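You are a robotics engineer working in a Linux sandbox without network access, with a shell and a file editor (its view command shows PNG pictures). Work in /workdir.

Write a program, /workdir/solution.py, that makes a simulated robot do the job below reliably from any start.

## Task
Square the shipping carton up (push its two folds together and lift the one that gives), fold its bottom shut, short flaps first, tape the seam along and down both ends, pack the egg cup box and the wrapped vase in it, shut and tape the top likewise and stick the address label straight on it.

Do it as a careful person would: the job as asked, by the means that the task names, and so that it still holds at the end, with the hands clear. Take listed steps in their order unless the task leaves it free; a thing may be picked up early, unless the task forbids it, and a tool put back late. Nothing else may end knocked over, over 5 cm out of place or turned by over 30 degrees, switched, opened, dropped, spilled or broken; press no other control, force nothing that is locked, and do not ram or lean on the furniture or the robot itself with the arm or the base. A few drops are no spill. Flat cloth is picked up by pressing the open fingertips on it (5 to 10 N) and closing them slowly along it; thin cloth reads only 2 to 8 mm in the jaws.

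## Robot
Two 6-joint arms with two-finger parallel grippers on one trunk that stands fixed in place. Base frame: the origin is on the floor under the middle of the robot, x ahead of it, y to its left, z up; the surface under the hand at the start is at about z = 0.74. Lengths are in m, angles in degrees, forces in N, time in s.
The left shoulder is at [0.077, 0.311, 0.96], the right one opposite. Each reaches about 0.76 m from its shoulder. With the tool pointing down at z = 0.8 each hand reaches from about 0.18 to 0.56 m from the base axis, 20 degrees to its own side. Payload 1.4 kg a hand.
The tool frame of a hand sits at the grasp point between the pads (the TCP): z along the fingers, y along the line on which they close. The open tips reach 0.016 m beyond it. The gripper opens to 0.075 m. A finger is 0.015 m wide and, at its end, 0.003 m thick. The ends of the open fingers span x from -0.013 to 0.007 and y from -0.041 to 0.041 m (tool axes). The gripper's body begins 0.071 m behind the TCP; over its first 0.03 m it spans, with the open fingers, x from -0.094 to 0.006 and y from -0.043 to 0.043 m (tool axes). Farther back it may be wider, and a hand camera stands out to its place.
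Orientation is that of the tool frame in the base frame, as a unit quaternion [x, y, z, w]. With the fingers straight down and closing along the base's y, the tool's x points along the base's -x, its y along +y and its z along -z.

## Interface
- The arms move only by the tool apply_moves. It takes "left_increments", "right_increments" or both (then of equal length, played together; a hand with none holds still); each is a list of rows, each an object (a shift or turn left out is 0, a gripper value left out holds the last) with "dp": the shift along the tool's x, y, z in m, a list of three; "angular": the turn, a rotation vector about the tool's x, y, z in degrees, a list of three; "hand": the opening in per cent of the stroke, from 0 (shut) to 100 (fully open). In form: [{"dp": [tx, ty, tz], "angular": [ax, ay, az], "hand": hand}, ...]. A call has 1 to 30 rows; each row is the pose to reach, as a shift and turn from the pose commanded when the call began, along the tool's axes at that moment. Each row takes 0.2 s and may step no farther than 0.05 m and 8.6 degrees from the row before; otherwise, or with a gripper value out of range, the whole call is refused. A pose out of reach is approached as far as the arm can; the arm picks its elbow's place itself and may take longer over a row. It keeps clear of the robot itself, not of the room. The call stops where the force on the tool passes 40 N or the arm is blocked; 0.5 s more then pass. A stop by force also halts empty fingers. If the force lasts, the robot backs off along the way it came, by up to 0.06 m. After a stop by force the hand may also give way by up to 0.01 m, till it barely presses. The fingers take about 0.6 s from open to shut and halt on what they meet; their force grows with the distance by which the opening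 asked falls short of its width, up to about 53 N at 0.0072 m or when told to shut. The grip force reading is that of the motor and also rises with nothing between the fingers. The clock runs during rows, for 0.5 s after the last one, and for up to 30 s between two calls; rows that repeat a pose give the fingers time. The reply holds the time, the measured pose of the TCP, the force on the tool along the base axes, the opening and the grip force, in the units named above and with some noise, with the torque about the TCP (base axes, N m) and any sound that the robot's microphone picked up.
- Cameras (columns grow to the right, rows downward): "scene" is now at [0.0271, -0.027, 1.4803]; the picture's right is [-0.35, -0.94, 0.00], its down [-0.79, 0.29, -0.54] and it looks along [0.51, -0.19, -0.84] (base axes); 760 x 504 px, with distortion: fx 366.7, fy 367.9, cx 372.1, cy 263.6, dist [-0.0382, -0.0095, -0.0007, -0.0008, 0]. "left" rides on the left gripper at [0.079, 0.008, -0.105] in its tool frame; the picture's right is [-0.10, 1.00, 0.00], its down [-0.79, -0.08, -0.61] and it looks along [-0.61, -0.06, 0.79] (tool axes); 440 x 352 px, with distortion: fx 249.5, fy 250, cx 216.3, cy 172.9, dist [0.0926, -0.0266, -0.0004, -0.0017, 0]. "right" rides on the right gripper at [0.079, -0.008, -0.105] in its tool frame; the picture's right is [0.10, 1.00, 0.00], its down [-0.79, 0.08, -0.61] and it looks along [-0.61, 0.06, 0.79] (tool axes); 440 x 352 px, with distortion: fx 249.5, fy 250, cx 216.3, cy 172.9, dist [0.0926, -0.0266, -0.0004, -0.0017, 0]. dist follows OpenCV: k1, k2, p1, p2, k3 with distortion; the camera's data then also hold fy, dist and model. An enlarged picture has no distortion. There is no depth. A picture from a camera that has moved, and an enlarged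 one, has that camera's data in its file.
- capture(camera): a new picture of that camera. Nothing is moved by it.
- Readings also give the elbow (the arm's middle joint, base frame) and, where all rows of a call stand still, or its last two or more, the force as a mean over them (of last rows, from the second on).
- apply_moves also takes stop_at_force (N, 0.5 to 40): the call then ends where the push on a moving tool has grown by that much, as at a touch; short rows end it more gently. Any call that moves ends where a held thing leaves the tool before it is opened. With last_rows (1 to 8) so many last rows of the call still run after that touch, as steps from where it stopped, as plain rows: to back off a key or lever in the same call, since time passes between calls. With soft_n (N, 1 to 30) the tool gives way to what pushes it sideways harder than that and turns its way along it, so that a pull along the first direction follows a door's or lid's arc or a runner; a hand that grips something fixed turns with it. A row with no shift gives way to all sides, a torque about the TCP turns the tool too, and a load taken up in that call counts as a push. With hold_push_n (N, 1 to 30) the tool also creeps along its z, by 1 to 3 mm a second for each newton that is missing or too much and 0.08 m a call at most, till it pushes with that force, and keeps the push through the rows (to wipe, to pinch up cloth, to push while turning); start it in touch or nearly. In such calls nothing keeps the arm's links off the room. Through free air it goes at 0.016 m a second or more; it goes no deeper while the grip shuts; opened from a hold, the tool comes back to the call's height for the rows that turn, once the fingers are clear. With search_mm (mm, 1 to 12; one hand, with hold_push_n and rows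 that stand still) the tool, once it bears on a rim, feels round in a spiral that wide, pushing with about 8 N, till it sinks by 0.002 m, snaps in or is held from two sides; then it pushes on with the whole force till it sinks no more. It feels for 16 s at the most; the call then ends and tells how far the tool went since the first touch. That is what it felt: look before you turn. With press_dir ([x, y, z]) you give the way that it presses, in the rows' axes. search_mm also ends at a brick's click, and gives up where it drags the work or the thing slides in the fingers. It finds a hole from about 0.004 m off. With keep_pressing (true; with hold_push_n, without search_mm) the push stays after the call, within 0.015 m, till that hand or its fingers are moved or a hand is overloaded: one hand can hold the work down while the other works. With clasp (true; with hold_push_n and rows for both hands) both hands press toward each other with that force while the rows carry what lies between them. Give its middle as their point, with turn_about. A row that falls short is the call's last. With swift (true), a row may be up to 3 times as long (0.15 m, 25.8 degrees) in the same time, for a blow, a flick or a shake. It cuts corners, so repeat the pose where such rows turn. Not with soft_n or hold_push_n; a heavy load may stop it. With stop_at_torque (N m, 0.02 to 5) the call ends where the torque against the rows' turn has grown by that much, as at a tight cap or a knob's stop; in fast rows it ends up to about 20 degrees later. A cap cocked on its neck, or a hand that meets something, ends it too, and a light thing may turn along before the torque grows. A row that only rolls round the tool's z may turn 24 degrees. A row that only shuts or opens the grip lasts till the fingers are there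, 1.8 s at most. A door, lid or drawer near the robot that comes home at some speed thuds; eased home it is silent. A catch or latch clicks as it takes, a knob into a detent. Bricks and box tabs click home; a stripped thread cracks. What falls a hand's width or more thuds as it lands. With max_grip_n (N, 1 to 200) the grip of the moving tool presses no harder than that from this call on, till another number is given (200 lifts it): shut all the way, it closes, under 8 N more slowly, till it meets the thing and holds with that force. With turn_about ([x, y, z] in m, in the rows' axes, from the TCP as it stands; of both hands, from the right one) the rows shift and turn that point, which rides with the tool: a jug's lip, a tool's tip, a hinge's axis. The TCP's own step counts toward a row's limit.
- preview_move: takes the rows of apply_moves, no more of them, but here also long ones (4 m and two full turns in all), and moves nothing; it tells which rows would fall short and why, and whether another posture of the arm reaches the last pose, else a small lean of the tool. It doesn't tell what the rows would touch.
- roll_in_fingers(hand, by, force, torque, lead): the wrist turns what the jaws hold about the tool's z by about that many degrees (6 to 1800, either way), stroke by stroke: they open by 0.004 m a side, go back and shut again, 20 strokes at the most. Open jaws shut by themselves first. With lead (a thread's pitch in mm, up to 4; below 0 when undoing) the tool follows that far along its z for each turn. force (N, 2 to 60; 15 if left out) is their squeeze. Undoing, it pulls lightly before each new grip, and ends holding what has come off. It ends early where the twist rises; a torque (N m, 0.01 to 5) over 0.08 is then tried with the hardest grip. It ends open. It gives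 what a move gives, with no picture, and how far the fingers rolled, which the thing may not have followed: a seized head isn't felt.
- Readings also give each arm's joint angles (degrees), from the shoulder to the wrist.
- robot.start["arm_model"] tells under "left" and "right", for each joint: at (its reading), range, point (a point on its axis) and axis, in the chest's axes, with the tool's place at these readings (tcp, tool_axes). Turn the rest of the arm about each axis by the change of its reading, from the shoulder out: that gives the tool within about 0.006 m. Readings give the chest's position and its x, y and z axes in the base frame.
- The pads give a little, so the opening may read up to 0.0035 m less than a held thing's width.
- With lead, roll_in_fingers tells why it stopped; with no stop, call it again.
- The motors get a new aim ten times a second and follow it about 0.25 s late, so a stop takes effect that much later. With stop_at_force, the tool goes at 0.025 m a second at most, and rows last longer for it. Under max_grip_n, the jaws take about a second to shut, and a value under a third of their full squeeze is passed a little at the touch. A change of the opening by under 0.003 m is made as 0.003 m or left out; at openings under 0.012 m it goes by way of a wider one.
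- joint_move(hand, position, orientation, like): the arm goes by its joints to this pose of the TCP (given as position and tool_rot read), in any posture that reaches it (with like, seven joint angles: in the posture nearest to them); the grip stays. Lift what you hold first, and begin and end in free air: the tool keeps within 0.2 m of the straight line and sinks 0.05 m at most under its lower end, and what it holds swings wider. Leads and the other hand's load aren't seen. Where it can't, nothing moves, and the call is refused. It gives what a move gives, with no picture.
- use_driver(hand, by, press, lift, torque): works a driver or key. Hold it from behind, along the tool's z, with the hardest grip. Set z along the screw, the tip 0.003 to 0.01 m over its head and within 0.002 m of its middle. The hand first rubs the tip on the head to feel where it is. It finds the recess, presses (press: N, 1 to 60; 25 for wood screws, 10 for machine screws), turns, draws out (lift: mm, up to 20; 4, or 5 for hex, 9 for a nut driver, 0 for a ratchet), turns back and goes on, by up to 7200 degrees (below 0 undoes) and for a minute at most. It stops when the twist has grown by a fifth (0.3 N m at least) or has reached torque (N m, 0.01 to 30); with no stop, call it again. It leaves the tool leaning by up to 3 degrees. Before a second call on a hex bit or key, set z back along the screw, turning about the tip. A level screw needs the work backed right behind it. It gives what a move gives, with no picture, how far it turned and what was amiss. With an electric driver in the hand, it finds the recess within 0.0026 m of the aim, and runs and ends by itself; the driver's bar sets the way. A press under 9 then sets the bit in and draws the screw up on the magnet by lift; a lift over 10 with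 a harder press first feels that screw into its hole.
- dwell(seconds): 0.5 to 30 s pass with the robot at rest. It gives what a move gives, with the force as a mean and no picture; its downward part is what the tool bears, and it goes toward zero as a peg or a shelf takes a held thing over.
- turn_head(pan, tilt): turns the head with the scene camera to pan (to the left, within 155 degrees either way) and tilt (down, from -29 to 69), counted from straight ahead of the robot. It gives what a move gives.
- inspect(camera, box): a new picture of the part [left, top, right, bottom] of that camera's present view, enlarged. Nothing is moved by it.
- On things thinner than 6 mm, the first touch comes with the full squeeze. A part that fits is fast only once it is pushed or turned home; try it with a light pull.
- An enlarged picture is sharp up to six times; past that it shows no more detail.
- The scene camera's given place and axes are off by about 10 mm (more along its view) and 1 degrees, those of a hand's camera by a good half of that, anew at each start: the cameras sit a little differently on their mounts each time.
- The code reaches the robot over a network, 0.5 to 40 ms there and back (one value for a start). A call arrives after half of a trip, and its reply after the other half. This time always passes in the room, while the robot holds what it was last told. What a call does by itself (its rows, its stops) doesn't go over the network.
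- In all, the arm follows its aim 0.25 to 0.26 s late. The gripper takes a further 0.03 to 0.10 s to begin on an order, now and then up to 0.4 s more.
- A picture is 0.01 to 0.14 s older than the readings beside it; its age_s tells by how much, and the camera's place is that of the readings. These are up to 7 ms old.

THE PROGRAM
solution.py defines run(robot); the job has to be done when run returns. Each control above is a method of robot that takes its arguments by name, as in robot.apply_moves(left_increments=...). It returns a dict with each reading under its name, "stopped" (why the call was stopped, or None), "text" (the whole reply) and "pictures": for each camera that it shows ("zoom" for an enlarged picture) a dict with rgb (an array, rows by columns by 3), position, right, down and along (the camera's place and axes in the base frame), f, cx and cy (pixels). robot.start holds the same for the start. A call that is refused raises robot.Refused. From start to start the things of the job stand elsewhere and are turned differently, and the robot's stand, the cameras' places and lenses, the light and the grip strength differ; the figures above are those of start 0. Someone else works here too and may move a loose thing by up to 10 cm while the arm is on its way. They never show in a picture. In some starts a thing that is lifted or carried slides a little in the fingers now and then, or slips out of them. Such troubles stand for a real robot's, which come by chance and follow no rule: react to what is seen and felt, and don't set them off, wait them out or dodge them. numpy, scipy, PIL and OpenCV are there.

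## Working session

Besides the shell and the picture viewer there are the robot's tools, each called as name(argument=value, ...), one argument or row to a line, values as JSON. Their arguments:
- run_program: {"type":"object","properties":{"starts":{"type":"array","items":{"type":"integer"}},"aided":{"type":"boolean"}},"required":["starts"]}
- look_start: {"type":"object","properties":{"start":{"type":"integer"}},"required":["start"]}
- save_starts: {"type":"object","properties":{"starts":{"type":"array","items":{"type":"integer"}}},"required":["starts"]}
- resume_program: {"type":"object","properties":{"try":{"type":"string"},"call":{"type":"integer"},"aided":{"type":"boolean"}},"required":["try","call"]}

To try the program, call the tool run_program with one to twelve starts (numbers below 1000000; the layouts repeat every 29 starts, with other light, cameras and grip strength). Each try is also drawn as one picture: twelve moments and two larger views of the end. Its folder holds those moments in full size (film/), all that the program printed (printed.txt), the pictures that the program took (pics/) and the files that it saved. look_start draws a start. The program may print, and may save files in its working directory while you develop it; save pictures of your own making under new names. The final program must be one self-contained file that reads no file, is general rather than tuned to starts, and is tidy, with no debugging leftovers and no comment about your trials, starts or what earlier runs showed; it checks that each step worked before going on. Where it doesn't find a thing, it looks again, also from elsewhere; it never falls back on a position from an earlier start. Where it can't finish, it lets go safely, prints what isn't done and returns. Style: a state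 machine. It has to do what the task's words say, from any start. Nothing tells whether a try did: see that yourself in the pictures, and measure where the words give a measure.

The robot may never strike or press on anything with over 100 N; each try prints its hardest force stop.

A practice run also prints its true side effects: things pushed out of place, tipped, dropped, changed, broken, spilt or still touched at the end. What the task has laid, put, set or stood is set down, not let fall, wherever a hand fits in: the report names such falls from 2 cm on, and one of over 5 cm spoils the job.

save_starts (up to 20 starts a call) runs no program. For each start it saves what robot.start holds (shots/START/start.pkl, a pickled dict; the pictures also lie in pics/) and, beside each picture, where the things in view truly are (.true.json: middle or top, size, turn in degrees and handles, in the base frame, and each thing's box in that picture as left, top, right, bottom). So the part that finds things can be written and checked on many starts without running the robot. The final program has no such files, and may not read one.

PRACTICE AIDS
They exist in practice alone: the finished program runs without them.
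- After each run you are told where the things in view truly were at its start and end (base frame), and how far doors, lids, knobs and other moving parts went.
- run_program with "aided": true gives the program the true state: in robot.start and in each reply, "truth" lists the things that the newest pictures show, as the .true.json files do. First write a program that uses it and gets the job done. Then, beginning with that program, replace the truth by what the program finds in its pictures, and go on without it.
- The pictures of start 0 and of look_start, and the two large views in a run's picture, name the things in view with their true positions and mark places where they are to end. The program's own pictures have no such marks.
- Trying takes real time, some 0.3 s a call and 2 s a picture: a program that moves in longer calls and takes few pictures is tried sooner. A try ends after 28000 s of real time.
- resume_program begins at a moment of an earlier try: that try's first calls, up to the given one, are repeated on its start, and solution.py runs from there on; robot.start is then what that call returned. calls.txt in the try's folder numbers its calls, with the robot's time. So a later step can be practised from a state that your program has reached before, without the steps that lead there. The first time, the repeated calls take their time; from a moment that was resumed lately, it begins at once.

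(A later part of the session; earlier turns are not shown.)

```bash
cd /workdir; cat dev/src/90*.py; cat dev/src/50*.py
```

```text
# ----------------------------------------------------------------------------- the state machine

class State(enum.Enum):
    SURVEY = "find the things"
    CLEAR = "move the wares out of the way"
    DRAW_IN = "draw the flat carton into place"
    OPEN_UP = "push the carton open"
    SQUARE = "square the carton"
    STAND_UP = "stand the carton up"
    FOLD_SHORT = "fold the short flaps"
    FOLD_LONG = "fold the long flaps"
    REACH_GUN = "get the tape gun within reach"
    TAKE_GUN = "take the tape gun"
    SET_GUN = "set the tape gun on the carton"
    TAPE_UP = "tape up the far end"
    TAPE_ALONG = "tape along the seam"
    TAPE_OVER = "tape over the near edge"
    TAPE_DOWN = "tape down the near end"
    CUT_TAPE = "cut the tape"
    CHECK_TAPE = "check the taped seam"
    LAY_GUN = "lay the tape gun down"
    TURN_OVER = "turn the carton over"
    FETCH = "pick up a ware"
    PACK = "pack a ware"
    TAKE_LABEL = "take the label"
    STICK_LABEL = "lay the label on the carton"
    RUB_LABEL = "press the label down"
    TIDY = "put the tape gun back"
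    DONE = "finish"


class Step(enum.Enum):
    SQUARE = "squaring the carton up"
    BOTTOM = "shutting and taping its bottom"
    PACK = "packing the wares"
    TOP = "shutting and taping its top"
    LABEL = "sticking the label on straight"
    TIDY = "putting the tape gun back"


class Job:
    """One method for each state: it looks, acts, checks the outcome and names the next state.

    The states from FOLD_SHORT to LAY_GUN are run twice, for the bottom and for the top.
    """

    VISITS = 16
    TIED_BY_TAPE = (State.TAPE_UP, State.TAPE_ALONG, State.TAPE_OVER, State.TAPE_DOWN, State.CUT_TAPE)
    AFTER_TROUBLE = {State.OPEN_UP: State.SQUARE, State.TAKE_LABEL: State.STICK_LABEL,
                     **dict.fromkeys((State.TAKE_GUN, *TIED_BY_TAPE), State.REACH_GUN)}
    PARKING = ((0.31, 0.58, 40), (0.42, 0.49, 40))
    TAPING_PLACE = Placed(0.445, -0.005, -24)

    def __init__(self, robot):
        self.rig = Rig(robot)
        self.eyes = Eyes(self.rig)
        self.state, self.visits, self.bottom_up = State.SURVEY, collections.Counter(), True
        self.to_do, self.parked, self.unpacked = list(Step), {}, []
        self.tube = self.box = self.grasp = self.taping = self.label_roll = None
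        self.gun = self.gun_home = self.held = self.feeder = self.trouble = None

    def tries(self):
        return self.visits[self.state, self.bottom_up]

    def step(self):
        self.visits[self.state, self.bottom_up] += 1
        try:
            self.state, self.trouble = getattr(self, self.state.name.lower())(), None
        except Trouble as trouble:
            self.trouble = trouble
            print(f"Trouble while trying to {self.state.value}: {trouble}.")
            for _ in range(3):
                with contextlib.suppress(Trouble):
                    self.recover()
                    break

    def recover(self):
        """Get ready to try the state again; while tape ties the gun to the carton, stay on it."""
        self.rig.ease()
        if self.state in self.TIED_BY_TAPE and self.rig.right.weight:
            self.taping.hold_again()
            return
        self.state = self.AFTER_TROUBLE.get(self.state, self.state)
        self.rig.withdraw()

    def give_up(self):
        """Lay down what the hands carry and bring them clear."""
        rig = self.rig
        print(f"Could not {self.state.value}.")
        with contextlib.suppress(Trouble):
            if self.state in self.TIED_BY_TAPE:
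                self.taping.lift_off()
        for _ in range(4):
            with contextlib.suppress(Trouble):
                rig.ease()
                rig.withdraw()
                self.put_gun_down(homeward=True)
                if rig.left.weight:
                    set_down(rig, self.grasp, self.parking_for(self.grasp.ware))
                    rig.rest()
                return

    # Making room and squaring up

    def survey(self):
        rig, eyes = self.rig, self.eyes
        rig.aside()
        if not calibrate(rig, eyes, eyes.find_flat()) and self.tries() < 2:
            return State.SURVEY
        rig.aside()
        self.tube = eyes.find_flat()
        eyes.note_backdrop(self.tube)
        self.gun_home = eyes.find_gun()
        self.feeder = Feeder(eyes.find_label())
        return State.CLEAR

    def parking_for(self, ware):
        return Item(ware, *self.PARKING[[*self.parked, ware].index(ware)])

    def pick_up(self, item):
        """Lift the item; if it lies too awkwardly for that, only slide it nearer and say no."""
        self.grasp = take_hold(self.rig, self.eyes, item)
        if self.grasp.firm:
            lift(self.rig, self.grasp)
        else:
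            draw_nearer(self.rig, self.grasp)
        return self.grasp.firm

    def clear(self):
        rig, eyes = self.rig, self.eyes
        if not rig.left.weight:
            items = [seek(rig, eyes, ware) for ware in (EGG_BOX, VASE) if ware not in self.parked]
            if not self.pick_up(min(items, key=lambda item: norm(item.point - rig.left.base))):
                return State.CLEAR
        place = self.parking_for(self.grasp.ware)
        set_down(rig, self.grasp, place)
        seen = eyes.item_under(rig.left, place) or seek(rig, eyes, place.ware)
        if norm(seen.point - place.point) > 0.03:
            raise Trouble(f"the {place.ware.name} is not where it was laid")
        self.parked[place.ware] = seen
        if len(self.parked) < 2:
            return State.CLEAR
        rig.rest()
        return State.DRAW_IN

    def draw_in(self):
        to = np.array([0.42, max(0.08, self.feeder.left_edge + 0.26), TABLE])
        for _ in range(8):
            self.tube = flat = self.eyes.find_flat()
            turn, far = wrap(-90 - flat.yaw), norm(to - flat.centre)
            if abs(turn) < 4 and far < 0.015:
                return State.OPEN_UP
            drag_flat(self.rig, flat, to, 0 if far > 0.04 and abs(turn) > 25 else np.clip(turn, -45, 45))
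        return State.DRAW_IN

    def open_up(self):
        flat = self.tube
        self.tube = Tube(*flat.at(-0.014)[:2], flat.yaw, 55)
        pop_open(self.rig, flat, (0.008, 0.007, 0.009)[(self.tries() - 1) % 3])
        return State.SQUARE

    def square(self):
        rig, eyes = self.rig, self.eyes
        self.tube = eyes.find_tube(self.tube)
        if self.tube.angle > 80:
            return State.STAND_UP
        if self.tube.angle < 25:
            return State.DRAW_IN
        to = Tube(self.tube.point[0], max(0.125, self.feeder.left_edge + 0.29), -90, self.tube.angle)
        if self.tube.point[1] > to.point[1] + 0.03:
            shove(rig, self.tube, to)
            self.tube = eyes.find_tube(to)
        set_square(rig, self.tube, 25)
        self.tube = Tube(*self.tube.at(-0.012)[:2], self.tube.yaw, 88)
        return State.SQUARE

    def stand_up(self):
        """A carton that still lies has the outline of a standing one whose long flaps are spread wide."""
        rig, eyes = self.rig, self.eyes
        place = Box(0.4, 0, -90, Box.ON_FLAPS, self.tube.angle - 90)
        self.box = eyes.measure_box(place) if self.tries() > 1 else None
        if self.box and min(self.box.flaps[2:]) > -18:
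            self.to_do.remove(Step.SQUARE)
            return State.FOLD_SHORT
        self.tube = eyes.find_tube(self.tube)
        stand_up(rig, self.tube, place)
        return State.STAND_UP

    # Shutting and taping

    def bring(self, place):
        """Slide the standing carton to this place, unless it is there."""
        for _ in range(3):
            self.box = self.eyes.find_box(self.box)
            if self.box.near(place, 0.018, 5):
                return
            before, self.box = self.box, self.box.changed(place)
            if before.flaps[3] < 25:
                swivel(self.rig, before, place)
            else:
                swing(self.rig, before, place, 3 if self.bottom_up else 4.5)
        self.box = self.eyes.find_box(self.box)

    def fold_short(self):
        self.bring(Placed(0.412, 0.005, -90))
        reached = fold_short_flaps(self.rig, self.box, 15)
        self.box = self.box.changed(flaps=(90, 90, 0, 0))
        return State.FOLD_LONG if reached > 125 else State.FOLD_SHORT

    def fold_long(self):
        self.put_gun_down()
        self.bring(self.TAPING_PLACE)
        before, self.box = self.box, self.box.changed(flaps=(90, 90, 30, 30))
        short = fold_long_flaps(self.rig, before, 10)
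        self.box = self.eyes.find_box(self.box.changed(flaps=(90, 90, 53, 53)))
        return State.REACH_GUN if short < 0.02 and min(self.box.flaps[2:]) > 46 else State.FOLD_LONG

    def look_at_gun(self):
        """Find the lying gun; where someone else has moved it, its home moves along."""
        self.rig.aside(self.rig.right)
        before, self.gun, home = self.gun, self.eyes.find_gun(), self.gun_home
        if isinstance(self.trouble, GunMoved):
            self.gun_home = Gun(*(home.point + self.gun.point - before.point)[:2],
                                home.yaw + self.gun.yaw - before.yaw)
        self.rig.rest(self.rig.right)

    def reach_gun(self):
        if not self.rig.right.weight:
            self.look_at_gun()
            if not handle_tilt(self.rig.right, self.gun):
                coax_gun(self.rig, self.eyes, self.gun, self.feeder)
                return State.REACH_GUN
        return State.TAKE_GUN

    def take_gun(self):
        rig = self.rig
        if not rig.right.weight:
            self.held = HeldGun()
            lift_gun(rig, self.eyes, self.gun, self.feeder)
        self.held = self.eyes.gun_in_hand(rig.right, self.held) or self.held
        if not -12 < self.held.values[2] < 11.5 and self.tries() < 6:
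            self.put_gun_down()
            return State.REACH_GUN
        return State.SET_GUN

    def put_gun_down(self, homeward=False):
        """Lay the gun where it was taken, or as near to its home as the hand can lay it."""
        arm = self.rig.right
        if arm.weight:
            self.held = self.eyes.gun_in_hand(arm, self.held) or self.held
            wanted = self.gun_home if homeward else self.gun
            lay_gun(self.rig, self.held, *laying_place(arm, self.held, wanted, self.feeder))

    def set_gun(self):
        rig, eyes = self.rig, self.eyes
        if not rig.right.weight:
            return State.REACH_GUN
        self.box = eyes.find_box(self.box)
        ready = self.box.near(self.TAPING_PLACE, 0.028, 8) and min(self.box.flaps[2:]) > 43
        if not ready and self.tries() < 4:
            return State.FOLD_LONG
        self.taping = Taping(rig, self.box, self.held)
        self.taping.approach()
        self.held = self.taping.held = eyes.gun_in_hand(rig.right, self.held) or self.held
        self.taping.find_the_end()
        return State.TAPE_UP

    def tape_up(self):
        self.taping.up_the_end()
        return State.TAPE_ALONG

    def tape_along(self):
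        self.taping.along_the_seam()
        return State.TAPE_OVER

    def tape_over(self):
        self.taping.over_the_edge()
        return State.TAPE_DOWN

    def tape_down(self):
        self.taping.down_the_end()
        return State.CUT_TAPE

    def cut_tape(self):
        if not self.trouble:
            self.taping.cut()
        return State.CHECK_TAPE

    def check_tape(self):
        if not self.trouble:
            self.taping.lift_off()
        self.box = self.eyes.find_box(self.box.changed(flaps=(90, 90, 75, 75)))
        if min(self.box.flaps[2:]) < 72 or not self.taping.whole:
            return State.FOLD_LONG
        if self.eyes.tape_depth(self.box) < (0.05 if self.tries() == 1 else 0.032):
            return State.SET_GUN
        self.box = self.box.changed(flaps=(90, 90, 90, 90))
        self.to_do.remove(Step.BOTTOM if self.bottom_up else Step.TOP)
        return State.LAY_GUN

    def lay_gun(self):
        self.put_gun_down(homeward=not self.bottom_up)
        return State.TURN_OVER if self.bottom_up else State.TAKE_LABEL

    # Packing and finishing

    def turn_over(self):
        self.box = self.eyes.find_box(self.box)
        if self.eyes.stands_open(self.box):
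            self.box, self.bottom_up = Box(*self.box.point[:2], self.box.yaw, Box.ON_BOTTOM), False
            return State.FETCH
        self.bring(Placed(0.43, np.clip(self.feeder.left_edge + 0.305, 0.14, 0.165), 20))
        turn_over(self.rig, self.box)
        return State.TURN_OVER

    def fetch(self):
        rig, eyes = self.rig, self.eyes
        rig.rest(rig.left)
        self.box = eyes.find_box(self.box)
        self.unpacked = [ware for ware in (VASE, EGG_BOX) if not eyes.shows_inside(ware, self.box)]
        if not self.unpacked:
            self.to_do.remove(Step.PACK)
            return State.FOLD_SHORT
        ware = self.unpacked[0]
        item, self.parked[ware] = self.parked[ware] or seek(rig, eyes, ware), None
        return State.PACK if self.pick_up(item) else State.FETCH

    def pack(self):
        if self.rig.left.weight:
            self.box = self.eyes.find_box(self.box)
            lay_in(self.rig, self.grasp, self.box, -1 if len(self.unpacked) > 1 else 1)
        return State.FETCH

    def take_label(self):
        rig, eyes = self.rig, self.eyes
        self.bring(Placed(0.45, 0.02, 22))
        rig.aside(rig.right)
        label = eyes.find_label()
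        rig.rest(rig.right)
        if norm(label.point - self.box.point) < 0.15:
            return State.RUB_LABEL
        pitch, self.label_roll = label_stance(rig.right, label)
        peel_label(rig, eyes, label, pitch, self.label_roll)
        return State.STICK_LABEL

    def label_place(self):
        return Label(*self.box.at(0, -0.017)[:2], self.box.yaw, self.box.high + 0.001)

    def stick_label(self):
        rig = self.rig
        if not self.label_roll:
            return State.TAKE_LABEL
        rig.fly({rig.right: Goal([0.3, 0.02, 1.04], aim(70, 0, self.label_roll), at=TIP)})
        held = self.eyes.label_in_hand(rig.right, self.label_roll)
        if held:
            lay_label(rig, self.label_place(), held)
        rig.rest()
        return State.RUB_LABEL

    def rub_label(self):
        rig, eyes = self.rig, self.eyes
        self.box = eyes.find_box(self.box)
        label = eyes.measure_label(self.label_place())
        if not label:
            return State.TAKE_LABEL
        for along in (0.04, 0, -0.04):
            press_on(rig, label, along)
            let_up(rig)
        rig.rest(rig.left)
        if abs(wrap(label.yaw - self.box.yaw, 180)) < 8:
            self.to_do.remove(Step.LABEL)
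        return State.TIDY

    def tidy(self):
        self.look_at_gun()
        rig, eyes, gun = self.rig, self.eyes, self.gun
        shift, turn = self.gun_home.centre - gun.centre, wrap(self.gun_home.yaw - gun.yaw)
        if norm(shift) < 0.033 and abs(turn) <= 23:
            self.to_do.remove(Step.TIDY)
            return State.DONE
        if abs(turn) > 23 and turn_gun(rig, eyes, gun, turn):
            return State.TIDY
        if turn < -23 or shift @ unit(gun.point - rig.right.base) < -0.01:
            gun_nearer(rig, eyes, gun, 0.03)
        else:
            gun_farther(rig, eyes, gun, shift, turn)
        return State.TIDY


def run(robot):
    job = Job(robot)
    while job.state is not State.DONE and job.tries() < Job.VISITS:
        job.step()
    if job.state is not State.DONE:
        job.give_up()
    print(f"Not done: {', '.join(step.value for step in job.to_do)}." if job.to_do else "The job is done.")
# ------------------------------------------------------------------------- skills: calibrating

def calibrate(rig, eyes, flat):
    """Show the flat carton to each camera and the fingertips to the head; True if all agrees."""
    sightings = Calibration(eyes, flat)
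    sightings.add_carton(eyes.look(flat.centre, 0.65))
    for arm in rig.arms:
        for turn in (25, -35):
            yaw = yaw_of(flat.centre - arm.base) + turn * arm.side
            views = [Goal(at_height(flat.centre - back * heading(yaw), 0.99),
                          aim(yaw, atan2(0.35, back + 0.08) + 24), 0)
                     for back in (0.2, 0.26, 0.14, 0.32, 0.08, 0.38, 0.02)]
            rig.fly({arm: arm.first_in_reach(views)})
            picture = eyes.picture(arm)
            sightings.add_carton(picture)
            sightings.add_tip(picture, arm)
        rig.rest(arm)
    for spots in ([(0.45, 0.13, 0.97), (0.45, -0.11, 0.97)], [(0.36, 0.14, 0.86), (0.34, -0.07, 0.87)],
                  [(0.57, 0.14, 0.86), (0.56, -0.06, 0.87)], [(0.42, 0.48, 0.86), (0.52, -0.3, 0.95)]):
        rig.fly({arm: Goal(spot, aim(yaw_of(spot - arm.base) - 45 * arm.side, 20, 90 * arm.side), at=TIP)
                 for arm, spot in zip(rig.arms, spots)})
        for arm in rig.arms:
            sightings.add_tip(eyes.look(arm.at(TIP), 0.2), arm)
    agreed = sightings.solve()
    rig.wait(0.5)
    for arm in rig.arms:
        arm.stay()
    rig.rest()
    return agreed


# ------------------------------------------------------------------------------ skills: the wares

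class Grasp:
    """A grip across a ware: `along` from its middle, leaning back along it and tilted across it."""

    def __init__(self, ware, lean, tilt, along):
        self.ware, self.lean, self.tilt, self.along = ware, lean, tilt, along
        self.loose, self.firm = ware.size[1] + 0.014, abs(tilt) <= (12 if ware.chamfer else 20)

    def goal(self, centre, yaw, up=0.0, width=None, tilt=None, down=0):
        """The hand's goal for the ware at this place; the lower fingertip keeps off the table."""
        tilt = self.tilt if tilt is None else tilt
        lowest = 0.005 + ((width or self.loose) / 2 + 0.003) * abs(sin(tilt)) + 0.007 * sin(self.lean)
        up += max(-self.ware.grip_depth, lowest - self.ware.size[2] / 2)
        return Goal(centre + self.along * heading(yaw) + up * Z,
                    rot(heading(yaw), tilt) @ aim(yaw, 90 - self.lean), width, -down * Z, TIP)


def plan_grasp(arm, item):
    """The most upright grasp of the item that the arm reaches, and the hand's yaw."""
    choices = itertools.product(range(0, 46, 5), range(-44, 45, 4), (0, -0.02, 0.02))
    for choice in sorted(choices, key=lambda choice: choice[0] + 3 * abs(choice[1]) + 700 * abs(choice[2])):
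        grasp = Grasp(item.ware, *choice)
        for yaw in sorted((item.yaw, item.yaw + 180), key=lambda yaw: abs(wrap(yaw))):
            goals = grasp.goal(item.centre, yaw), hover(grasp.goal(item.centre, yaw))
            if all(arm.room(goal.point, goal.axes, TIP) >= 4 for goal in goals):
                return grasp, yaw
    raise Trouble(f"the {item.ware.name} is out of reach")


def hover(goal, width=OPEN):
    return Goal(goal.point + goal.axes @ (0.02, 0, -0.11), goal.axes, width, at=TIP)


def seek(rig, eyes, ware):
    """Find a ware with the head's camera, or else with that of the left hand."""
    arm = rig.left
    rig.aside(arm)
    try:
        return eyes.find_item(ware)
    except Trouble:
        for spot in np.array([(0.27, 0.6, 1), (0.42, 0.47, 1), (0.45, 0.27, 1), (0.38, 0.05, 1)]):
            rig.fly({arm: Goal(spot, aim(yaw_of(spot - arm.base), 70), OPEN)})
            seen = eyes.item_under(arm, Item(ware, *spot[:2], 0))
            if seen:
                return seen
        raise


def take_hold(rig, eyes, item):
    """Close the left hand on the item, after checking from above it that it still lies there.

    A hand that is tilted far would squeeze the item out, so it only closes round it.
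    """
    arm = rig.left
    rig.relax()
    for _ in range(4):
        grasp, yaw = plan_grasp(arm, item)
        rig.fly({arm: hover(grasp.goal(item.centre, yaw))})
        rig.settle(arm)
        seen = eyes.item_under(arm, item)
        if not seen:
            seen = seek(rig, eyes, item.ware)
            rig.fly({arm: hover(grasp.goal(item.centre, yaw))})
        if norm(seen.point - item.point) < 0.015 and abs(wrap(seen.yaw - yaw, 180)) < 6:
            break
        item = seen
    else:
        raise Trouble(f"the {item.ware.name} keeps moving")
    centre = (item.centre + seen.centre) / 2
    above = grasp.goal(centre, yaw, width=OPEN)
    above.point = above.point - 0.045 * above.axes[:, 2]
    rig.move({arm: above}, speed=0.1)
    rig.settle(arm)
    rig.track({arm: grasp.goal(centre, yaw, width=OPEN)}, speed=0.05)
    if arm.lag() @ arm.axes[:, 2] > 0.015:
        raise Trouble(f"the fingers landed on the {item.ware.name}")
    rig.move({arm: grasp.goal(centre, yaw, width=grasp.loose)})
    rig.settle(arm)
    if grasp.firm:
        rig.jaws(arm, 0, force=20)
    else:
        rig.jaws(arm, item.ware.size[1] + 0.005, force=6)
    check_held(arm, item.ware)
    return grasp


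def lift(rig, grasp):
    arm = rig.left
    arm.carry(1)
    rig.move({arm: hover(Goal(arm.aimed(TIP), arm.wanted[1]), None)}, speed=0.1)
    check_held(arm, grasp.ware)


def draw_nearer(rig, grasp):
    """Slide what the left hand holds toward its shoulder and let go of it."""
    arm = rig.left
    way = unit((arm.base - arm.position) * (1, 1, 0))
    far = 0.015 + 0.003 * abs(grasp.tilt)
    rig.track(*[{arm: Goal(arm.aimed() + part * far * way, push=0.8 * way - 1.2 * Z)}
                for part in (0.25, 0.5, 0.75, 1)], speed=0.05, bearing=True)
    rig.jaws(arm, OPEN)
    rig.relax()
    rig.move({arm: hover(Goal(arm.aimed(TIP), arm.wanted[1]))}, speed=0.1)


def check_held(arm, ware):
    if not ware.size[2] - 0.008 < arm.width < OPEN - 0.004:
        raise Trouble(f"the {ware.name} is not in the hand")


def set_down(rig, grasp, place):
    """Lay the held ware on the table as `place` lies."""
    arm = rig.left

    def over(up, **more):
        return {arm: grasp.goal(place.centre, place.yaw, up, tilt=grasp.tilt / 2, **more)}

    rig.fly(over(0.09))
    check_held(arm, grasp.ware)
    rig.track(over(0.025), speed=0.1)
    arm.carry()
    rig.track(over(0, down=1), speed=0.04)
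    rig.jaws(arm, OPEN)
    rig.move({arm: hover(over(0)[arm])}, speed=0.1)


def lay_in(rig, grasp, box, side):
    """Lay the held ware on the carton's floor, along the long wall on this side.

    The hand comes upright on the way down: only so does it fit between the short flaps.  By the
    left wall it stops a little higher, to keep the wrist off their edges.
    """
    arm, (_, width, high) = rig.left, grasp.ware.size

    def over(up, forward=0):
        part = np.clip((0.2 - up) / 0.12, 0, 1)
        across = side * part * (0.06 - width / 2 - 0.15 * max(up - 0.025, 0))
        return {arm: Goal(box.at(0, across, 0.019 + high / 2 + up),
                          rot(box.ex, 11 * side * part) @ aim(box.yaw, 74 + 18 * part + forward))}

    rig.fly({arm: Goal([0.38, 0.38, 1.0], aim(box.yaw, 74))}, over(0.215))
    rig.settle(arm)
    check_held(arm, grasp.ware)
    for up in (0.14, 0.08, 0.05, 0.025, 0.008 * (side > 0)):
        rig.track(over(up), speed=0.08 if up > 0.06 else 0.04)
        if arm.lag()[2] < -0.012:
            break
    if arm.position[2] > TABLE + 0.1:
        raise Trouble(f"the {grasp.ware.name} does not go down into the carton")
    arm.carry()
    rig.move({arm: Goal(arm.aimed() - 0.004 * side * box.ey, width=arm.width + 0.011)}, max_grip_n=200)
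    for forward in (0, 5, 8):
        rig.move(over(0.05, forward), speed=0.05)
        if arm.lag()[2] < 0.009:
            break
        rig.move(over(up, forward), speed=0.05)
    rig.move(over(0.08), over(0.14), over(0.19), speed=0.1)
```

```bash
cd /workdir; cat dev/src/48*.py; cat dev/src/45*.py
```

```text
# ------------------------------------------------------------------------------ finding things

class Eyes:
    """Takes pictures and finds the things of the job in them."""

    TILT = 57
    PANS = (0, 20, -20)

    def __init__(self, rig):
        self.rig, self.pan, self.backdrop = rig, None, None
        self.lenses = {name: (shot["f"], shot["cx"], shot["cy"], *shot["rgb"].shape[1::-1])
                       for name, shot in rig.robot.start["pictures"].items()}
        self.mounts, self.grey = {name: np.zeros(6) for name in self.lenses}, None

    def picture(self, arm=None, box=None):
        """A picture from the head or from a hand, whose camera changes its exposure all the time."""
        camera = arm.name if arm else "scene"
        box = box or [0, 0, *self.lenses[camera][3:]]
        shot = self.rig.call("inspect", camera=camera, box=box)["pictures"]["zoom"]
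        if self.grey is None:
            self.grey = table_grey(shot["rgb"])
        picture = Picture(shot, table_grey(shot["rgb"]) if arm else self.grey, arm)
        picture.place(self.mounts[camera])
        if not arm:
            picture.hide(link for arm in self.rig.arms for link in arm.links())
        return picture

    def overview(self, pan=0):
        if pan != self.pan:
            self.rig.call("turn_head", pan=pan, tilt=self.TILT)
        picture = self.picture()
        self.pan, self.head = pan, picture.given
        return picture

    def look(self, point, size):
        """An enlarged picture from the head, `size` wide at the point."""
        f, cx, cy, width, height = self.lenses["scene"]
        x, y, z = (point - self.head[0]) @ self.head[1]
        half = min(size * f / z / width, 1) * np.array([width, height]) / 2
        middle = np.clip([cx + f * x / z, cy + f * y / z], half, [width, height] - half)
        return self.picture(box=[int(value) for value in (*(middle - half), *(middle + half))])

    def search(self, name, guesses, measure):
        """Try the guesses that an overview gives, turning the head if none of them holds."""
        for pan in self.PANS:
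            for guess in itertools.islice(guesses(self.overview(pan)), 3):
                found = measure(guess)
                if found:
                    if pan:
                        self.overview()
                    return found
        self.overview()
        raise Trouble(f"the {name} is not to be seen")

    @staticmethod
    def patches(picture, mask, high, length, width):
        """The patches on the table that are of about this size, the likeliest first."""
        def misfit(blob):
            return abs(np.log(max(blob.length, 1e-3) / length)) + abs(np.log(max(blob.width, 1e-3) / width))

        return sorted((blob for blob in picture.blobs(mask, TABLE + high)
                       if 0.1 < blob.centre[0] < 1 and abs(blob.centre[1]) < 0.8 and misfit(blob) < 1),
                      key=misfit)

    # The carton

    def card(self, picture):
        score = picture.coloured(BROWN)
        if self.backdrop and not picture.arm:
            score[picture.borrow(*self.backdrop)] = 0
        return score

    def note_backdrop(self, flat):
        """Remember what else is brown, so that it is not taken for the carton."""
        picture = self.overview()
        other = (picture.coloured(BROWN) > 0) > cv2.dilate(picture.outline(flat.shape()), disc(4))
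        self.backdrop = picture.matrix, cv2.dilate(other.astype(np.uint8), disc(3))

    def measure_tube(self, guess, free=True):
        picture = self.look(guess.centre + 0.04 * Z, 0.7)
        score, fits = self.card(picture), []
        for angle in (guess.angle, 2, 45, 85) if free else (guess.angle,):
            fits.append(picture.fit(score, lambda *values: Tube(*values).shape(),
                                    (*guess.point[:2], guess.yaw, angle), (0.03, 0.03, 10, 15 if free else 0.1)))
        fit = max(fits, key=lambda fit: fit.fill - fit.spill - (not -10 < fit.values[3] < 130))
        if fit.fill < 0.9 or fit.spill > 0.15 or not -10 < fit.values[3] < 130:
            return None
        tube = Tube(*fit.values)
        return tube if free else self.right_way_round(picture, tube)

    @staticmethod
    def right_way_round(picture, flat):
        """The slits between the flaps of a flat carton show which fold is which."""
        def slit(along):
            across = np.r_[np.linspace(-0.11, -0.065, 12), np.linspace(0.065, 0.11, 12)]
            values = picture.sample(picture.value, np.array(
                [[flat.at(along + step, side, 0.011) for side in across]
                 for step in np.linspace(-0.01, 0.01, 21)]))
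            return np.mean(1 - values.min(0) / np.median(values, axis=0))

        if slit(SHORT) > slit(LONG):
            return flat
        return Tube(*flat.at(LONG + SHORT)[:2], wrap(flat.yaw + 180))

    def find_flat(self):
        def guesses(picture):
            for blob in self.patches(picture, self.card(picture) > 0, 0.007, 0.345, 0.25):
                yield Tube(*(blob.centre - 0.17 * heading(blob.yaw))[:2], blob.yaw)

        return self.search("flat carton", guesses, lambda guess: self.measure_tube(guess, free=False))

    def find_tube(self, guess):
        """The lying carton, however far it is open."""
        def guesses(picture):
            for blob in self.patches(picture, self.card(picture) > 0, 0.05, 0.33, 0.3):
                yield Tube(*(guess.point + blob.centre - guess.centre)[:2], guess.yaw, guess.angle)

        return self.measure_tube(guess) or self.search("carton", guesses, self.measure_tube)

    def fit_box(self, picture, guess):
        """The standing carton that fits best near the guess, and how well it does, up to 1."""
        def box(x, y, yaw, skew, *flaps):
            return Box(x, y, yaw, guess.high, skew, flaps)

        score = self.card(picture)
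        if min(guess.flaps) > 65:
            others = self.paper(picture, guess.point) > 0
        else:
            others = self.shaded(picture, EGG_BOX) | self.shaded(picture, VASE)
        score[others & (picture.outline(guess.shape()) > 0)] = 0
        fit = picture.fit(score, lambda *values: box(*values, guess.skew, *guess.flaps).shape(),
                          (*guess.point[:2], guess.yaw), (0.03, 0.03, 15))
        fit = picture.fit(score, lambda *values: box(*values).shape(),
                          (*fit.values, guess.skew, *guess.flaps), (0.006, 0.006, 4, 3, 14, 14, 14, 14))
        return box(*fit.values), fit.fill - fit.spill

    def box_guesses(self, picture, like):
        """Cartons like this one where the picture shows card, with other turns and long flaps."""
        for blob in self.patches(picture, self.card(picture) > 0, like.high / 2, 0.26, 0.22)[:1]:
            for turn, flaps in itertools.product((0, 35, -35, 70), (like.flaps[2:], (20, 20))):
                yield Box(*blob.centre[:2], like.yaw + turn, like.high, 0, (*like.flaps[:2], *flaps))

    def measure_box(self, guess):
        picture, fits = self.look(guess.at(up=0.11), 0.62), []
        for start in itertools.chain([guess], self.box_guesses(picture, guess)):
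            fits.append(self.fit_box(picture, start))
            if fits[-1][1] > 0.9:
                break
        box, quality = max(fits, key=lambda fit: fit[1])
        return box if quality > 0.72 else None

    def find_box(self, guess):
        return self.measure_box(guess) or self.search(
            "standing carton", lambda picture: itertools.islice(self.box_guesses(picture, guess), 1), self.measure_box)

    # The wares, the label and the tape gun

    @staticmethod
    def wrapping(picture, ware):
        """Where the ware's colour is; in glare, pink keeps a blush and mint turns white."""
        washed = ramp(picture.blush / 9 - 1) * (-0.5 if ware == VASE else 1)
        score = np.where(picture.glare, washed, picture.coloured(ware.colour))
        if ware == VASE:
            score[(picture.coloured(BROWN) > -0.5) | picture.dazzled()] = 0
        return score

    @staticmethod
    def shaded(picture, ware):
        return picture.coloured(ware.colour._replace(value=0.25)) > 0

    def item_guesses(self, picture, ware):
        mask = (self.wrapping(picture, ware) > 0) & ((picture.coloured(MINT) > -1) | (ware != VASE))
        mask = cv2.morphologyEx(mask.astype(np.uint8), cv2.MORPH_OPEN, disc(2))
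        if ware == VASE:
            band = (picture.coloured(BROWN) > -0.5) & (cv2.dilate(mask, disc(0.028 * picture.table_scale())) > 0)
            mask = cv2.morphologyEx(mask | band, cv2.MORPH_CLOSE, disc(2))
        for blob in self.patches(picture, mask, 0.025, ware.size[0] + 0.01, ware.size[1] + 0.015):
            yield Item(ware, *blob.centre[:2], blob.yaw)

    def measure_item(self, guess, picture=None):
        ware = guess.ware
        picture = picture or self.look(guess.centre, 0.35)
        score = self.wrapping(picture, ware)
        fit = max((picture.fit(score, lambda *values: Item(ware, *values).shape(),
                               (*guess.point[:2], guess.yaw + turn), (0.015, 0.015, 20), prior=3)
                   for turn in (0, 60, -60)), key=lambda fit: fit.fill - fit.spill)
        return Item(ware, *fit.values) if fit.fill > 0.72 and fit.spill < 0.2 else None

    def find_item(self, ware):
        return self.search(ware.name, lambda picture: self.item_guesses(picture, ware), self.measure_item)

    def item_under(self, arm, guess):
        """The item as the camera of a hand above it sees it, or None."""
        picture = self.picture(arm)
        for guess in itertools.chain([guess], self.item_guesses(picture, guess.ware)):
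            found = self.measure_item(guess, picture)
            if found:
                return found
        return None

    def look_in(self, box):
        """A picture of the carton, and the mask of its mouth when it is open."""
        picture = self.look(box.at(up=0.08), 0.4)
        mouth = cuboid(box.at(up=Box.ON_BOTTOM + FLAP), rot(Z, box.yaw), (LONG, SHORT, 0))
        return picture, picture.outline([mouth]) > 0

    def stands_open(self, box):
        """Whether the head looks into the carton's shade, not onto a shut end."""
        picture, mouth = self.look_in(box)
        return np.median(picture.value[mouth]) < 0.78

    def shows_inside(self, ware, box):
        """Whether this ware is seen in the shade of the open carton."""
        picture, mouth = self.look_in(box)
        area = (mouth & self.shaded(picture, ware)).sum() / picture.scale(box.at(up=0.05)) ** 2
        return area > 0.07 * ware.size[0] * ware.size[1]

    def tape_depth(self, box):
        """How far down the carton's near end the tape reaches."""
        depths, edge = np.arange(0.014, 0.062, 0.002), box.at(-LONG / 2 - 0.002, 0, box.high)
        picture = self.look(edge - 0.04 * Z, 0.3)
        left, middle, right = picture.sample(picture.saturation, np.array(
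            [[[edge + (across + step) * box.ey - depth * Z for step in np.linspace(-0.01, 0.01, 9)]
              for depth in depths] for across in (0.046, 0, -0.046)])).mean(2)
        return min(depths[middle - (left + right) / 2 < 0.1], default=depths[-1])

    @staticmethod
    def paper(picture, point):
        score = np.maximum(picture.white(), picture.coloured(RED))
        return cv2.morphologyEx(score, cv2.MORPH_CLOSE, disc(0.007 * picture.scale(point)))

    def measure_label(self, guess):
        picture, high = self.look(guess.centre, 0.3), guess.centre[2] - TABLE
        fit = picture.fit(self.paper(picture, guess.centre), lambda *values: Label(*values, high).shape(),
                          (*guess.point[:2], guess.yaw), (0.015, 0.015, 10), prior=3)
        if fit.fill < 0.88 or fit.spill > 0.2:
            return None
        label = Label(*fit.values, high)
        near, far = picture.sample(picture.coloured(RED), np.array(
            [[label.at(along, across, high) for across in np.linspace(-0.032, 0.032, 17)]
             for along in (-0.05, 0.05)])).mean(1)
        return label if far > near else Label(*label.point[:2], wrap(label.yaw + 180), high)

    def find_label(self):
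        def guesses(picture):
            mask = self.paper(picture, np.array([0.45, 0, TABLE])) > 0
            dark = (picture.value < 0.6).astype(np.uint8)
            framed = cv2.morphologyEx(dark, cv2.MORPH_CLOSE, disc(0.15 * picture.table_scale())) > 0
            for blob in self.patches(picture, (mask | picture.glare) & framed, Label.ON_FEEDER,
                                     Label.LENGTH, Label.WIDTH):
                yield Label(*blob.centre[:2], blob.yaw)

        return self.search("label", guesses, self.measure_label)

    def label_under(self, arm, label):
        """Whether the hand's camera still shows the label there, by its band: the hand shades the white."""
        picture = self.picture(arm)
        red = cv2.morphologyEx(picture.coloured(RED), cv2.MORPH_CLOSE, disc(0.004 * picture.scale(label.centre)))
        fit = picture.fit(red, lambda *values: Label(*values).band(), (*label.point[:2], label.yaw),
                          (0.01, 0.01, 5), prior=3)
        return fit.fill > 0.55 and Label(*fit.values).near(label, 0.025, 10)

    def label_in_hand(self, arm, roll):
        """How the hand, rolled by `roll`, holds the label, or None if it is not seen there."""
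        middle = arm.at(TIP + 0.04 * Z)
        picture = self.look(middle, 0.28)
        fit = picture.fit(self.paper(picture, middle), lambda *values: HeldLabel(roll, *values).shape(arm),
                          (0, HeldLabel.DEEP, 0, 10), (0.008, 0.005, 5, 10), prior=3)
        return HeldLabel(roll, *fit.values) if fit.fill > 0.6 and fit.spill < 0.4 else None

    def measure_gun(self, guess, picture=None):
        picture = picture or self.look(guess.at(0.05, 0, 0.04), 0.5)
        fit = picture.fit(picture.coloured(RED), lambda *values: Gun(*values).shape(),
                          (*guess.point[:2], guess.yaw), (0.015, 0.015, 8), prior=3)
        return Gun(*fit.values) if fit.fill > 0.8 and fit.spill < 0.25 else None

    def find_gun(self):
        def guesses(picture):
            score = picture.coloured(RED)
            for hub in self.patches(picture, score > 0, Gun.MIDDLE + 0.025, 0.076, 0.076):
                yield max((Gun(*hub.centre[:2], yaw) for yaw in range(-180, 180, 6)),
                          key=lambda gun: (score * picture.outline(gun.shape())).sum())

        return self.search("tape gun", guesses, self.measure_gun)

    def gun_in_hand(self, arm, guess):
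        """How the hand holds the tape gun, or None if it is not seen there."""
        picture = self.look(arm.at(guess.origin / 2), 0.45)
        fit = max((picture.fit(picture.coloured(VIVID_RED), lambda *values: HeldGun(*values).shape(arm),
                               np.add(guess.values, (0, 0, swing)), (0.015, 0.005, 6), prior=10)
                   for swing in (0, -8, 8)), key=lambda fit: fit.fill - fit.spill)
        return HeldGun(*fit.values) if fit.fill > 0.4 and fit.spill < 0.25 else None


class Calibration:
    """Works out how the cameras sit on their mounts and how far the arms are off their readings.

    It uses the rim of the flat carton as all three cameras see it, and the shut fingertips.
    """

    SPREADS = np.r_[0.01, 0.01, 0.015, 1, 1, 1, 0.03, 0.03, 5,
                    np.tile([0.005, 0.005, 0.007, 0.6, 0.6, 0.6,
                             0.2, 0.3, 0.5, 3, 2, 2.5, 0.003, 0.003, 0.0015], 2)]
    # Points on the rim of the upper face (along, across, up), and the way out from each.
    RIM, OUT = np.array(
        [[(along, side * 0.123, 0.0074 + min(along, SHORT) * sin(2)), side * Y]
         for side in (-1, 1) for along in np.linspace(0.02, 0.32, 10)]
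        + [[(0.17 + side * (0.172 if abs(across) < 0.05 else 0.168), across, 0.01 + side * 0.0025), side * X]
           for side in (-1, 1) for across in (-0.11, -0.09, -0.07, -0.03, 0, 0.03, 0.07, 0.09, 0.11)]
    ).transpose(1, 0, 2)

    def __init__(self, eyes, flat):
        self.eyes, self.guess, self.views, self.rims, self.tips = eyes, flat, [], [], []

    def add_carton(self, picture):
        card = self.eyes.card(picture)
        face = (card > 0) & (picture.outline(self.guess.shape()) > 0)
        if face.any():
            lit = ramp(10 * picture.value / np.median(picture.value[face]) - 7.5)
            self.views.append((picture, np.where(picture.hidden, 0, np.minimum(card, lit))))

    def add_tip(self, picture, arm):
        offset = finger_offset(picture, arm)
        if offset is not None:
            self.tips.append((picture, arm, arm.reading, picture.project(arm.at(TIP)) + offset))

    def trace(self, picture, score, reach):
        """Which points of the rim show within this reach of their place, and at which pixels."""
        axes, steps = rot(Z, self.flat.yaw), np.arange(-reach, reach, 0.0005)
        lines = self.flat.point + (self.RIM[:, None] + steps[:, None] * self.OUT[:, None]) @ axes.T
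        found = {}
        for index, profile in enumerate(picture.sample(score, lines)):
            edge = np.argmax(np.cumsum(profile))
            if (12 <= edge < len(steps) - 12 and profile[edge - 12:edge - 5].min() > 0.5
                    and profile[edge + 6:edge + 13].max() < -0.5):
                found[index] = picture.project(lines[index, edge:edge + 2].mean(0))
        return picture, list(found), np.reshape(list(found.values()), (-1, 2))

    def apply(self, steps):
        """Set these errors, and give how far the sightings are then off, in millimetres."""
        values, mounts = steps * self.SPREADS, self.eyes.mounts
        mounts["scene"] = values[:6]
        for arm, own in zip(self.eyes.rig.arms, values[9:].reshape(2, -1)):
            mounts[arm.name] = own[:6]
            arm.calibrate(own[6:12], own[12:])
        for picture in {sighting[0] for sighting in self.views + self.tips}:
            picture.place(mounts[picture.arm.name if picture.arm else "scene"])
        self.flat = Tube(*(values[6:9] + (*self.guess.point[:2], self.guess.yaw)))
        misses = [[]]
        for picture, indices, pixels in self.rims:
            seen = picture.on_plane(pixels, TABLE + self.RIM[indices, 2:]) - self.flat.point
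            misses.append(((seen @ rot(Z, self.flat.yaw) - self.RIM[indices]) * self.OUT[indices]).sum(1))
        for picture, arm, reading, pixel in self.tips:
            position, axes = arm.true_pose(reading)
            tip = position + axes @ TIP
            misses.append((picture.project(tip) - pixel) / picture.scale(tip))
        return 1000 * np.concatenate(misses)

    def solve(self):
        """Apply the errors that fit best; False, with none applied, if the sightings disagree."""
        def residuals(steps):
            misses = self.apply(steps)
            return np.r_[misses / (1 + (misses / 2) ** 2) ** 0.3, steps]

        steps = none = np.zeros(len(self.SPREADS))
        self.apply(steps)
        for reach in (0.06, 0.02, 0.012):
            self.rims = [self.trace(picture, score, reach) for picture, score in self.views]
            steps = least_squares(residuals, steps, diff_step=1e-4, ftol=1e-4).x
            misses = np.abs(self.apply(steps))
        good = (sum(len(indices) > 12 for _, indices, _ in self.rims) >= 3 and len(self.tips) >= 4
                and np.percentile(misses, 80) < 3)
        if not good:
            self.apply(none)
        return good


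# ------------------------------------------------------------------------ the things of the job

LONG, SHORT, HEIGHT, FLAP, CARD = 0.2, 0.14, 0.106, 0.07, 0.0037


def cuboid(centre, axes, size, chamfer=0.0):
    signs = np.array(list(itertools.product((-1, 1), repeat=3)))
    halves = np.asarray(size) / 2 - chamfer * (1 - np.eye(3))
    return centre + np.vstack([signs * half for half in halves]) @ axes.T


class Placed:
    """Something on the table: a point of it, its yaw and its level axes ex and ey."""

    def __init__(self, x, y, yaw):
        self.point, self.yaw = np.array([x, y, TABLE]), yaw
        self.ex, self.ey = heading(yaw), heading(yaw + 90)

    def at(self, along=0.0, across=0.0, up=0.0):
        return self.point + along * self.ex + across * self.ey + up * Z

    def toward(self, other, part):
        """The place this part of the way to another one."""
        point = self.point + part * (other.point - self.point)
        return Placed(*point[:2], self.yaw + part * wrap(other.yaw - self.yaw))

    def near(self, other, shift, turn):
        return norm(other.point - self.point) < shift and abs(wrap(other.yaw - self.yaw)) < turn


class Tube(Placed):
    """The carton lying on its front wall, flat or opened by `angle`.

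    Its point is the middle of the fold that stays on the table; ex runs over the front wall to
    the other fold and the bottom flaps lie toward -ey.
    """

    def __init__(self, x, y, yaw, angle=2):
        super().__init__(x, y, yaw)
        self.angle = angle
        self.centre = self.at((LONG + SHORT * cos(angle)) / 2)

    def shape(self):
        side = cos(self.angle) * self.ex + sin(self.angle) * Z
        fold, walls, flaps = self.at(up=CARD), [], []
        for way, length in ((self.ex, LONG), (side, SHORT), (-self.ex, LONG), (-side, SHORT)):
            outer = fold + CARD * np.cross(self.ey, way)
            for part, more, half in ((walls, 0.002, HEIGHT / 2), (flaps, -0.002, HEIGHT / 2 + FLAP)):
                part += [outer + along * way + across * self.ey
                         for along in (-more, length + more) for across in (-half, half)]
            fold = fold + length * way
        return [walls, flaps]


class Box(Placed):
    """The standing carton, with its long walls along ex and its front wall toward -ey.

    `high` is the height of the upper hinges.  The upper flaps (short at -ex and +ex, long at -ey
    and +ey) are folded in by `flaps`, and the short walls are out of square by `skew`.
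    """

    ON_FLAPS, ON_BOTTOM = 0.179, 0.110

    def __init__(self, x, y, yaw, high, skew=0.0, flaps=(0, 0, 0, 0)):
        super().__init__(x, y, yaw)
        self.high, self.skew, self.flaps = high, skew, tuple(flaps)

    def changed(self, place=None, flaps=None):
        place = place or self
        return Box(*place.point[:2], place.yaw, self.high, self.skew, flaps or self.flaps)

    def shape(self):
        along, across = (LONG / 2 + 0.002) * self.ex, (SHORT / 2 + 0.002) * heading(self.yaw + 90 + self.skew)
        parts = [[self.at(up=up) + a * along + b * across
                  for up in (0, self.high) for a in (-1, 1) for b in (-1, 1)]]
        hinges = ((-along, across), (along, across), (-across, along), (across, along))
        for (out, half), angle in zip(hinges, self.flaps):
            way = cos(angle) * Z - sin(angle) * unit(out)
            parts.append([self.at(up=self.high) + out + end * 0.97 * half + r * way
                          for end in (-1, 1) for r in (0, FLAP)])
        return parts


Ware = collections.namedtuple("Ware", "name colour size chamfer grip_depth")
EGG_BOX = Ware("egg cup box", PINK, (0.1, 0.054, 0.046), 0.0, 0.002)
VASE = Ware("wrapped vase", MINT, (0.125, 0.046, 0.044), 0.007, 0.008)


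class Item(Placed):
    """One of the wares, lying with its length along ex."""

    def __init__(self, ware, x, y, yaw, floor=0.0):
        super().__init__(x, y, yaw)
        self.ware, self.centre = ware, self.at(up=floor + ware.size[2] / 2)

    def shape(self):
        return [cuboid(self.centre, rot(Z, self.yaw), self.ware.size, self.ware.chamfer)]


class Label(Placed):
    """The address label, its red band toward ex; it bends in three strips."""

    LENGTH, WIDTH, STRIP, ON_FEEDER = 0.114, 0.076, 0.038, 0.075

    def __init__(self, x, y, yaw, high=ON_FEEDER):
        super().__init__(x, y, yaw)
        self.centre = self.at(up=high)

    def shape(self):
        return [cuboid(self.centre, rot(Z, self.yaw), (self.LENGTH, self.WIDTH, 0))]

    def band(self):
        return [cuboid(self.centre + 0.047 * self.ex, rot(Z, self.yaw), (0.02, self.WIDTH, 0))]


class Feeder(Placed):
    """The block that holds out the label."""

    HALF = 0.06

    def __init__(self, label):
        super().__init__(*label.at(0.026)[:2], label.yaw)
        self.left_edge = self.point[1] + self.HALF * np.abs(self.ex).sum()

    def distance(self, point):
        return norm(np.maximum(np.abs((point - self.point) @ rot(Z, self.yaw)) - self.HALF, 0))

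    def gap(self, gun):
        """How far the gun's roll is from it."""
        return self.distance(gun.point) - Gun.RADIUS

    def hand_room(self, gun):
        """How far from it the base of the lower finger is while the hand takes the gun."""
        return self.distance(gun.at(HeldGun.OUT + 0.015, -0.065))


class HeldLabel:
    """The label between the fingers of a hand that is rolled by `roll`.

    It lies `aside` of them, reaches `deep` into them, is turned by `twist` and droops at each crease.
    """

    DEEP = 0.014

    def __init__(self, roll, aside=0.0, deep=DEEP, twist=0.0, droop=0.0):
        self.roll, self.values, self.face = roll, (aside, deep, twist, droop), np.sign(roll) * Y
        self.twist = rot(self.face, twist)
        self.edge = TIP + self.twist @ (aside * X - deep * Z)
        self.crease = self.edge + Label.STRIP * self.twist[:, 2]

    def shape(self, arm):
        angles = self.values[3] * np.arange(3)[:, None]
        strips = Label.STRIP * (cos(angles) * self.twist[:, 2] - sin(angles) * self.face)
        ends, half = self.edge + np.cumsum([TCP, *strips], axis=0), Label.WIDTH / 2 * self.twist[:, 0]
        return [[arm.at(end + side * half) for end in ends[first:first + 2] for side in (-1, 1)]
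                for first in range(3)]


class Gun(Placed):
    """The tape gun lying on its side; its point is under the roll and its handle runs along ex."""

    RADIUS, MIDDLE, TOP = 0.055, 0.029, 0.054
    WEIGHT, ROLLER = (0.017, 0.009), np.array([-0.106, 0.061, 0])
    HUB = np.array([0.038 * heading(a) + 0.025 * Z for a in range(0, 360, 20)])
    HANDLE = cuboid(np.array([0.129, 0.026, 0]), np.eye(3), (0.118, 0.02, 0.032), 0.002)

    @classmethod
    def red_parts(cls, origin, axes):
        return [origin + part @ axes.T for part in (cls.HUB, cls.HANDLE)]

    def __init__(self, x, y, yaw):
        super().__init__(x, y, yaw)
        self.centre = self.at(0.035, 0.009)

    def shape(self):
        return self.red_parts(self.at(up=self.MIDDLE), rot(Z, self.yaw))


class HeldGun:
    """The tape gun in the tool's axes: how far out its roll is, how deep it sits, how it has swung."""

    OUT = 0.095

    def __init__(self, out=OUT, deep=-0.009, swing=0.0):
        self.values, self.swing = (out, deep, swing), rot(Y, swing)
        self.origin, self.axes = deep * Z + self.swing @ (out, -0.024, 0), self.swing @ np.diag([-1, 1, -1])
        self.roller = self.origin + self.axes @ Gun.ROLLER

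    def shape(self, arm):
        return Gun.red_parts(arm.at(self.origin), arm.axes @ self.axes)
```

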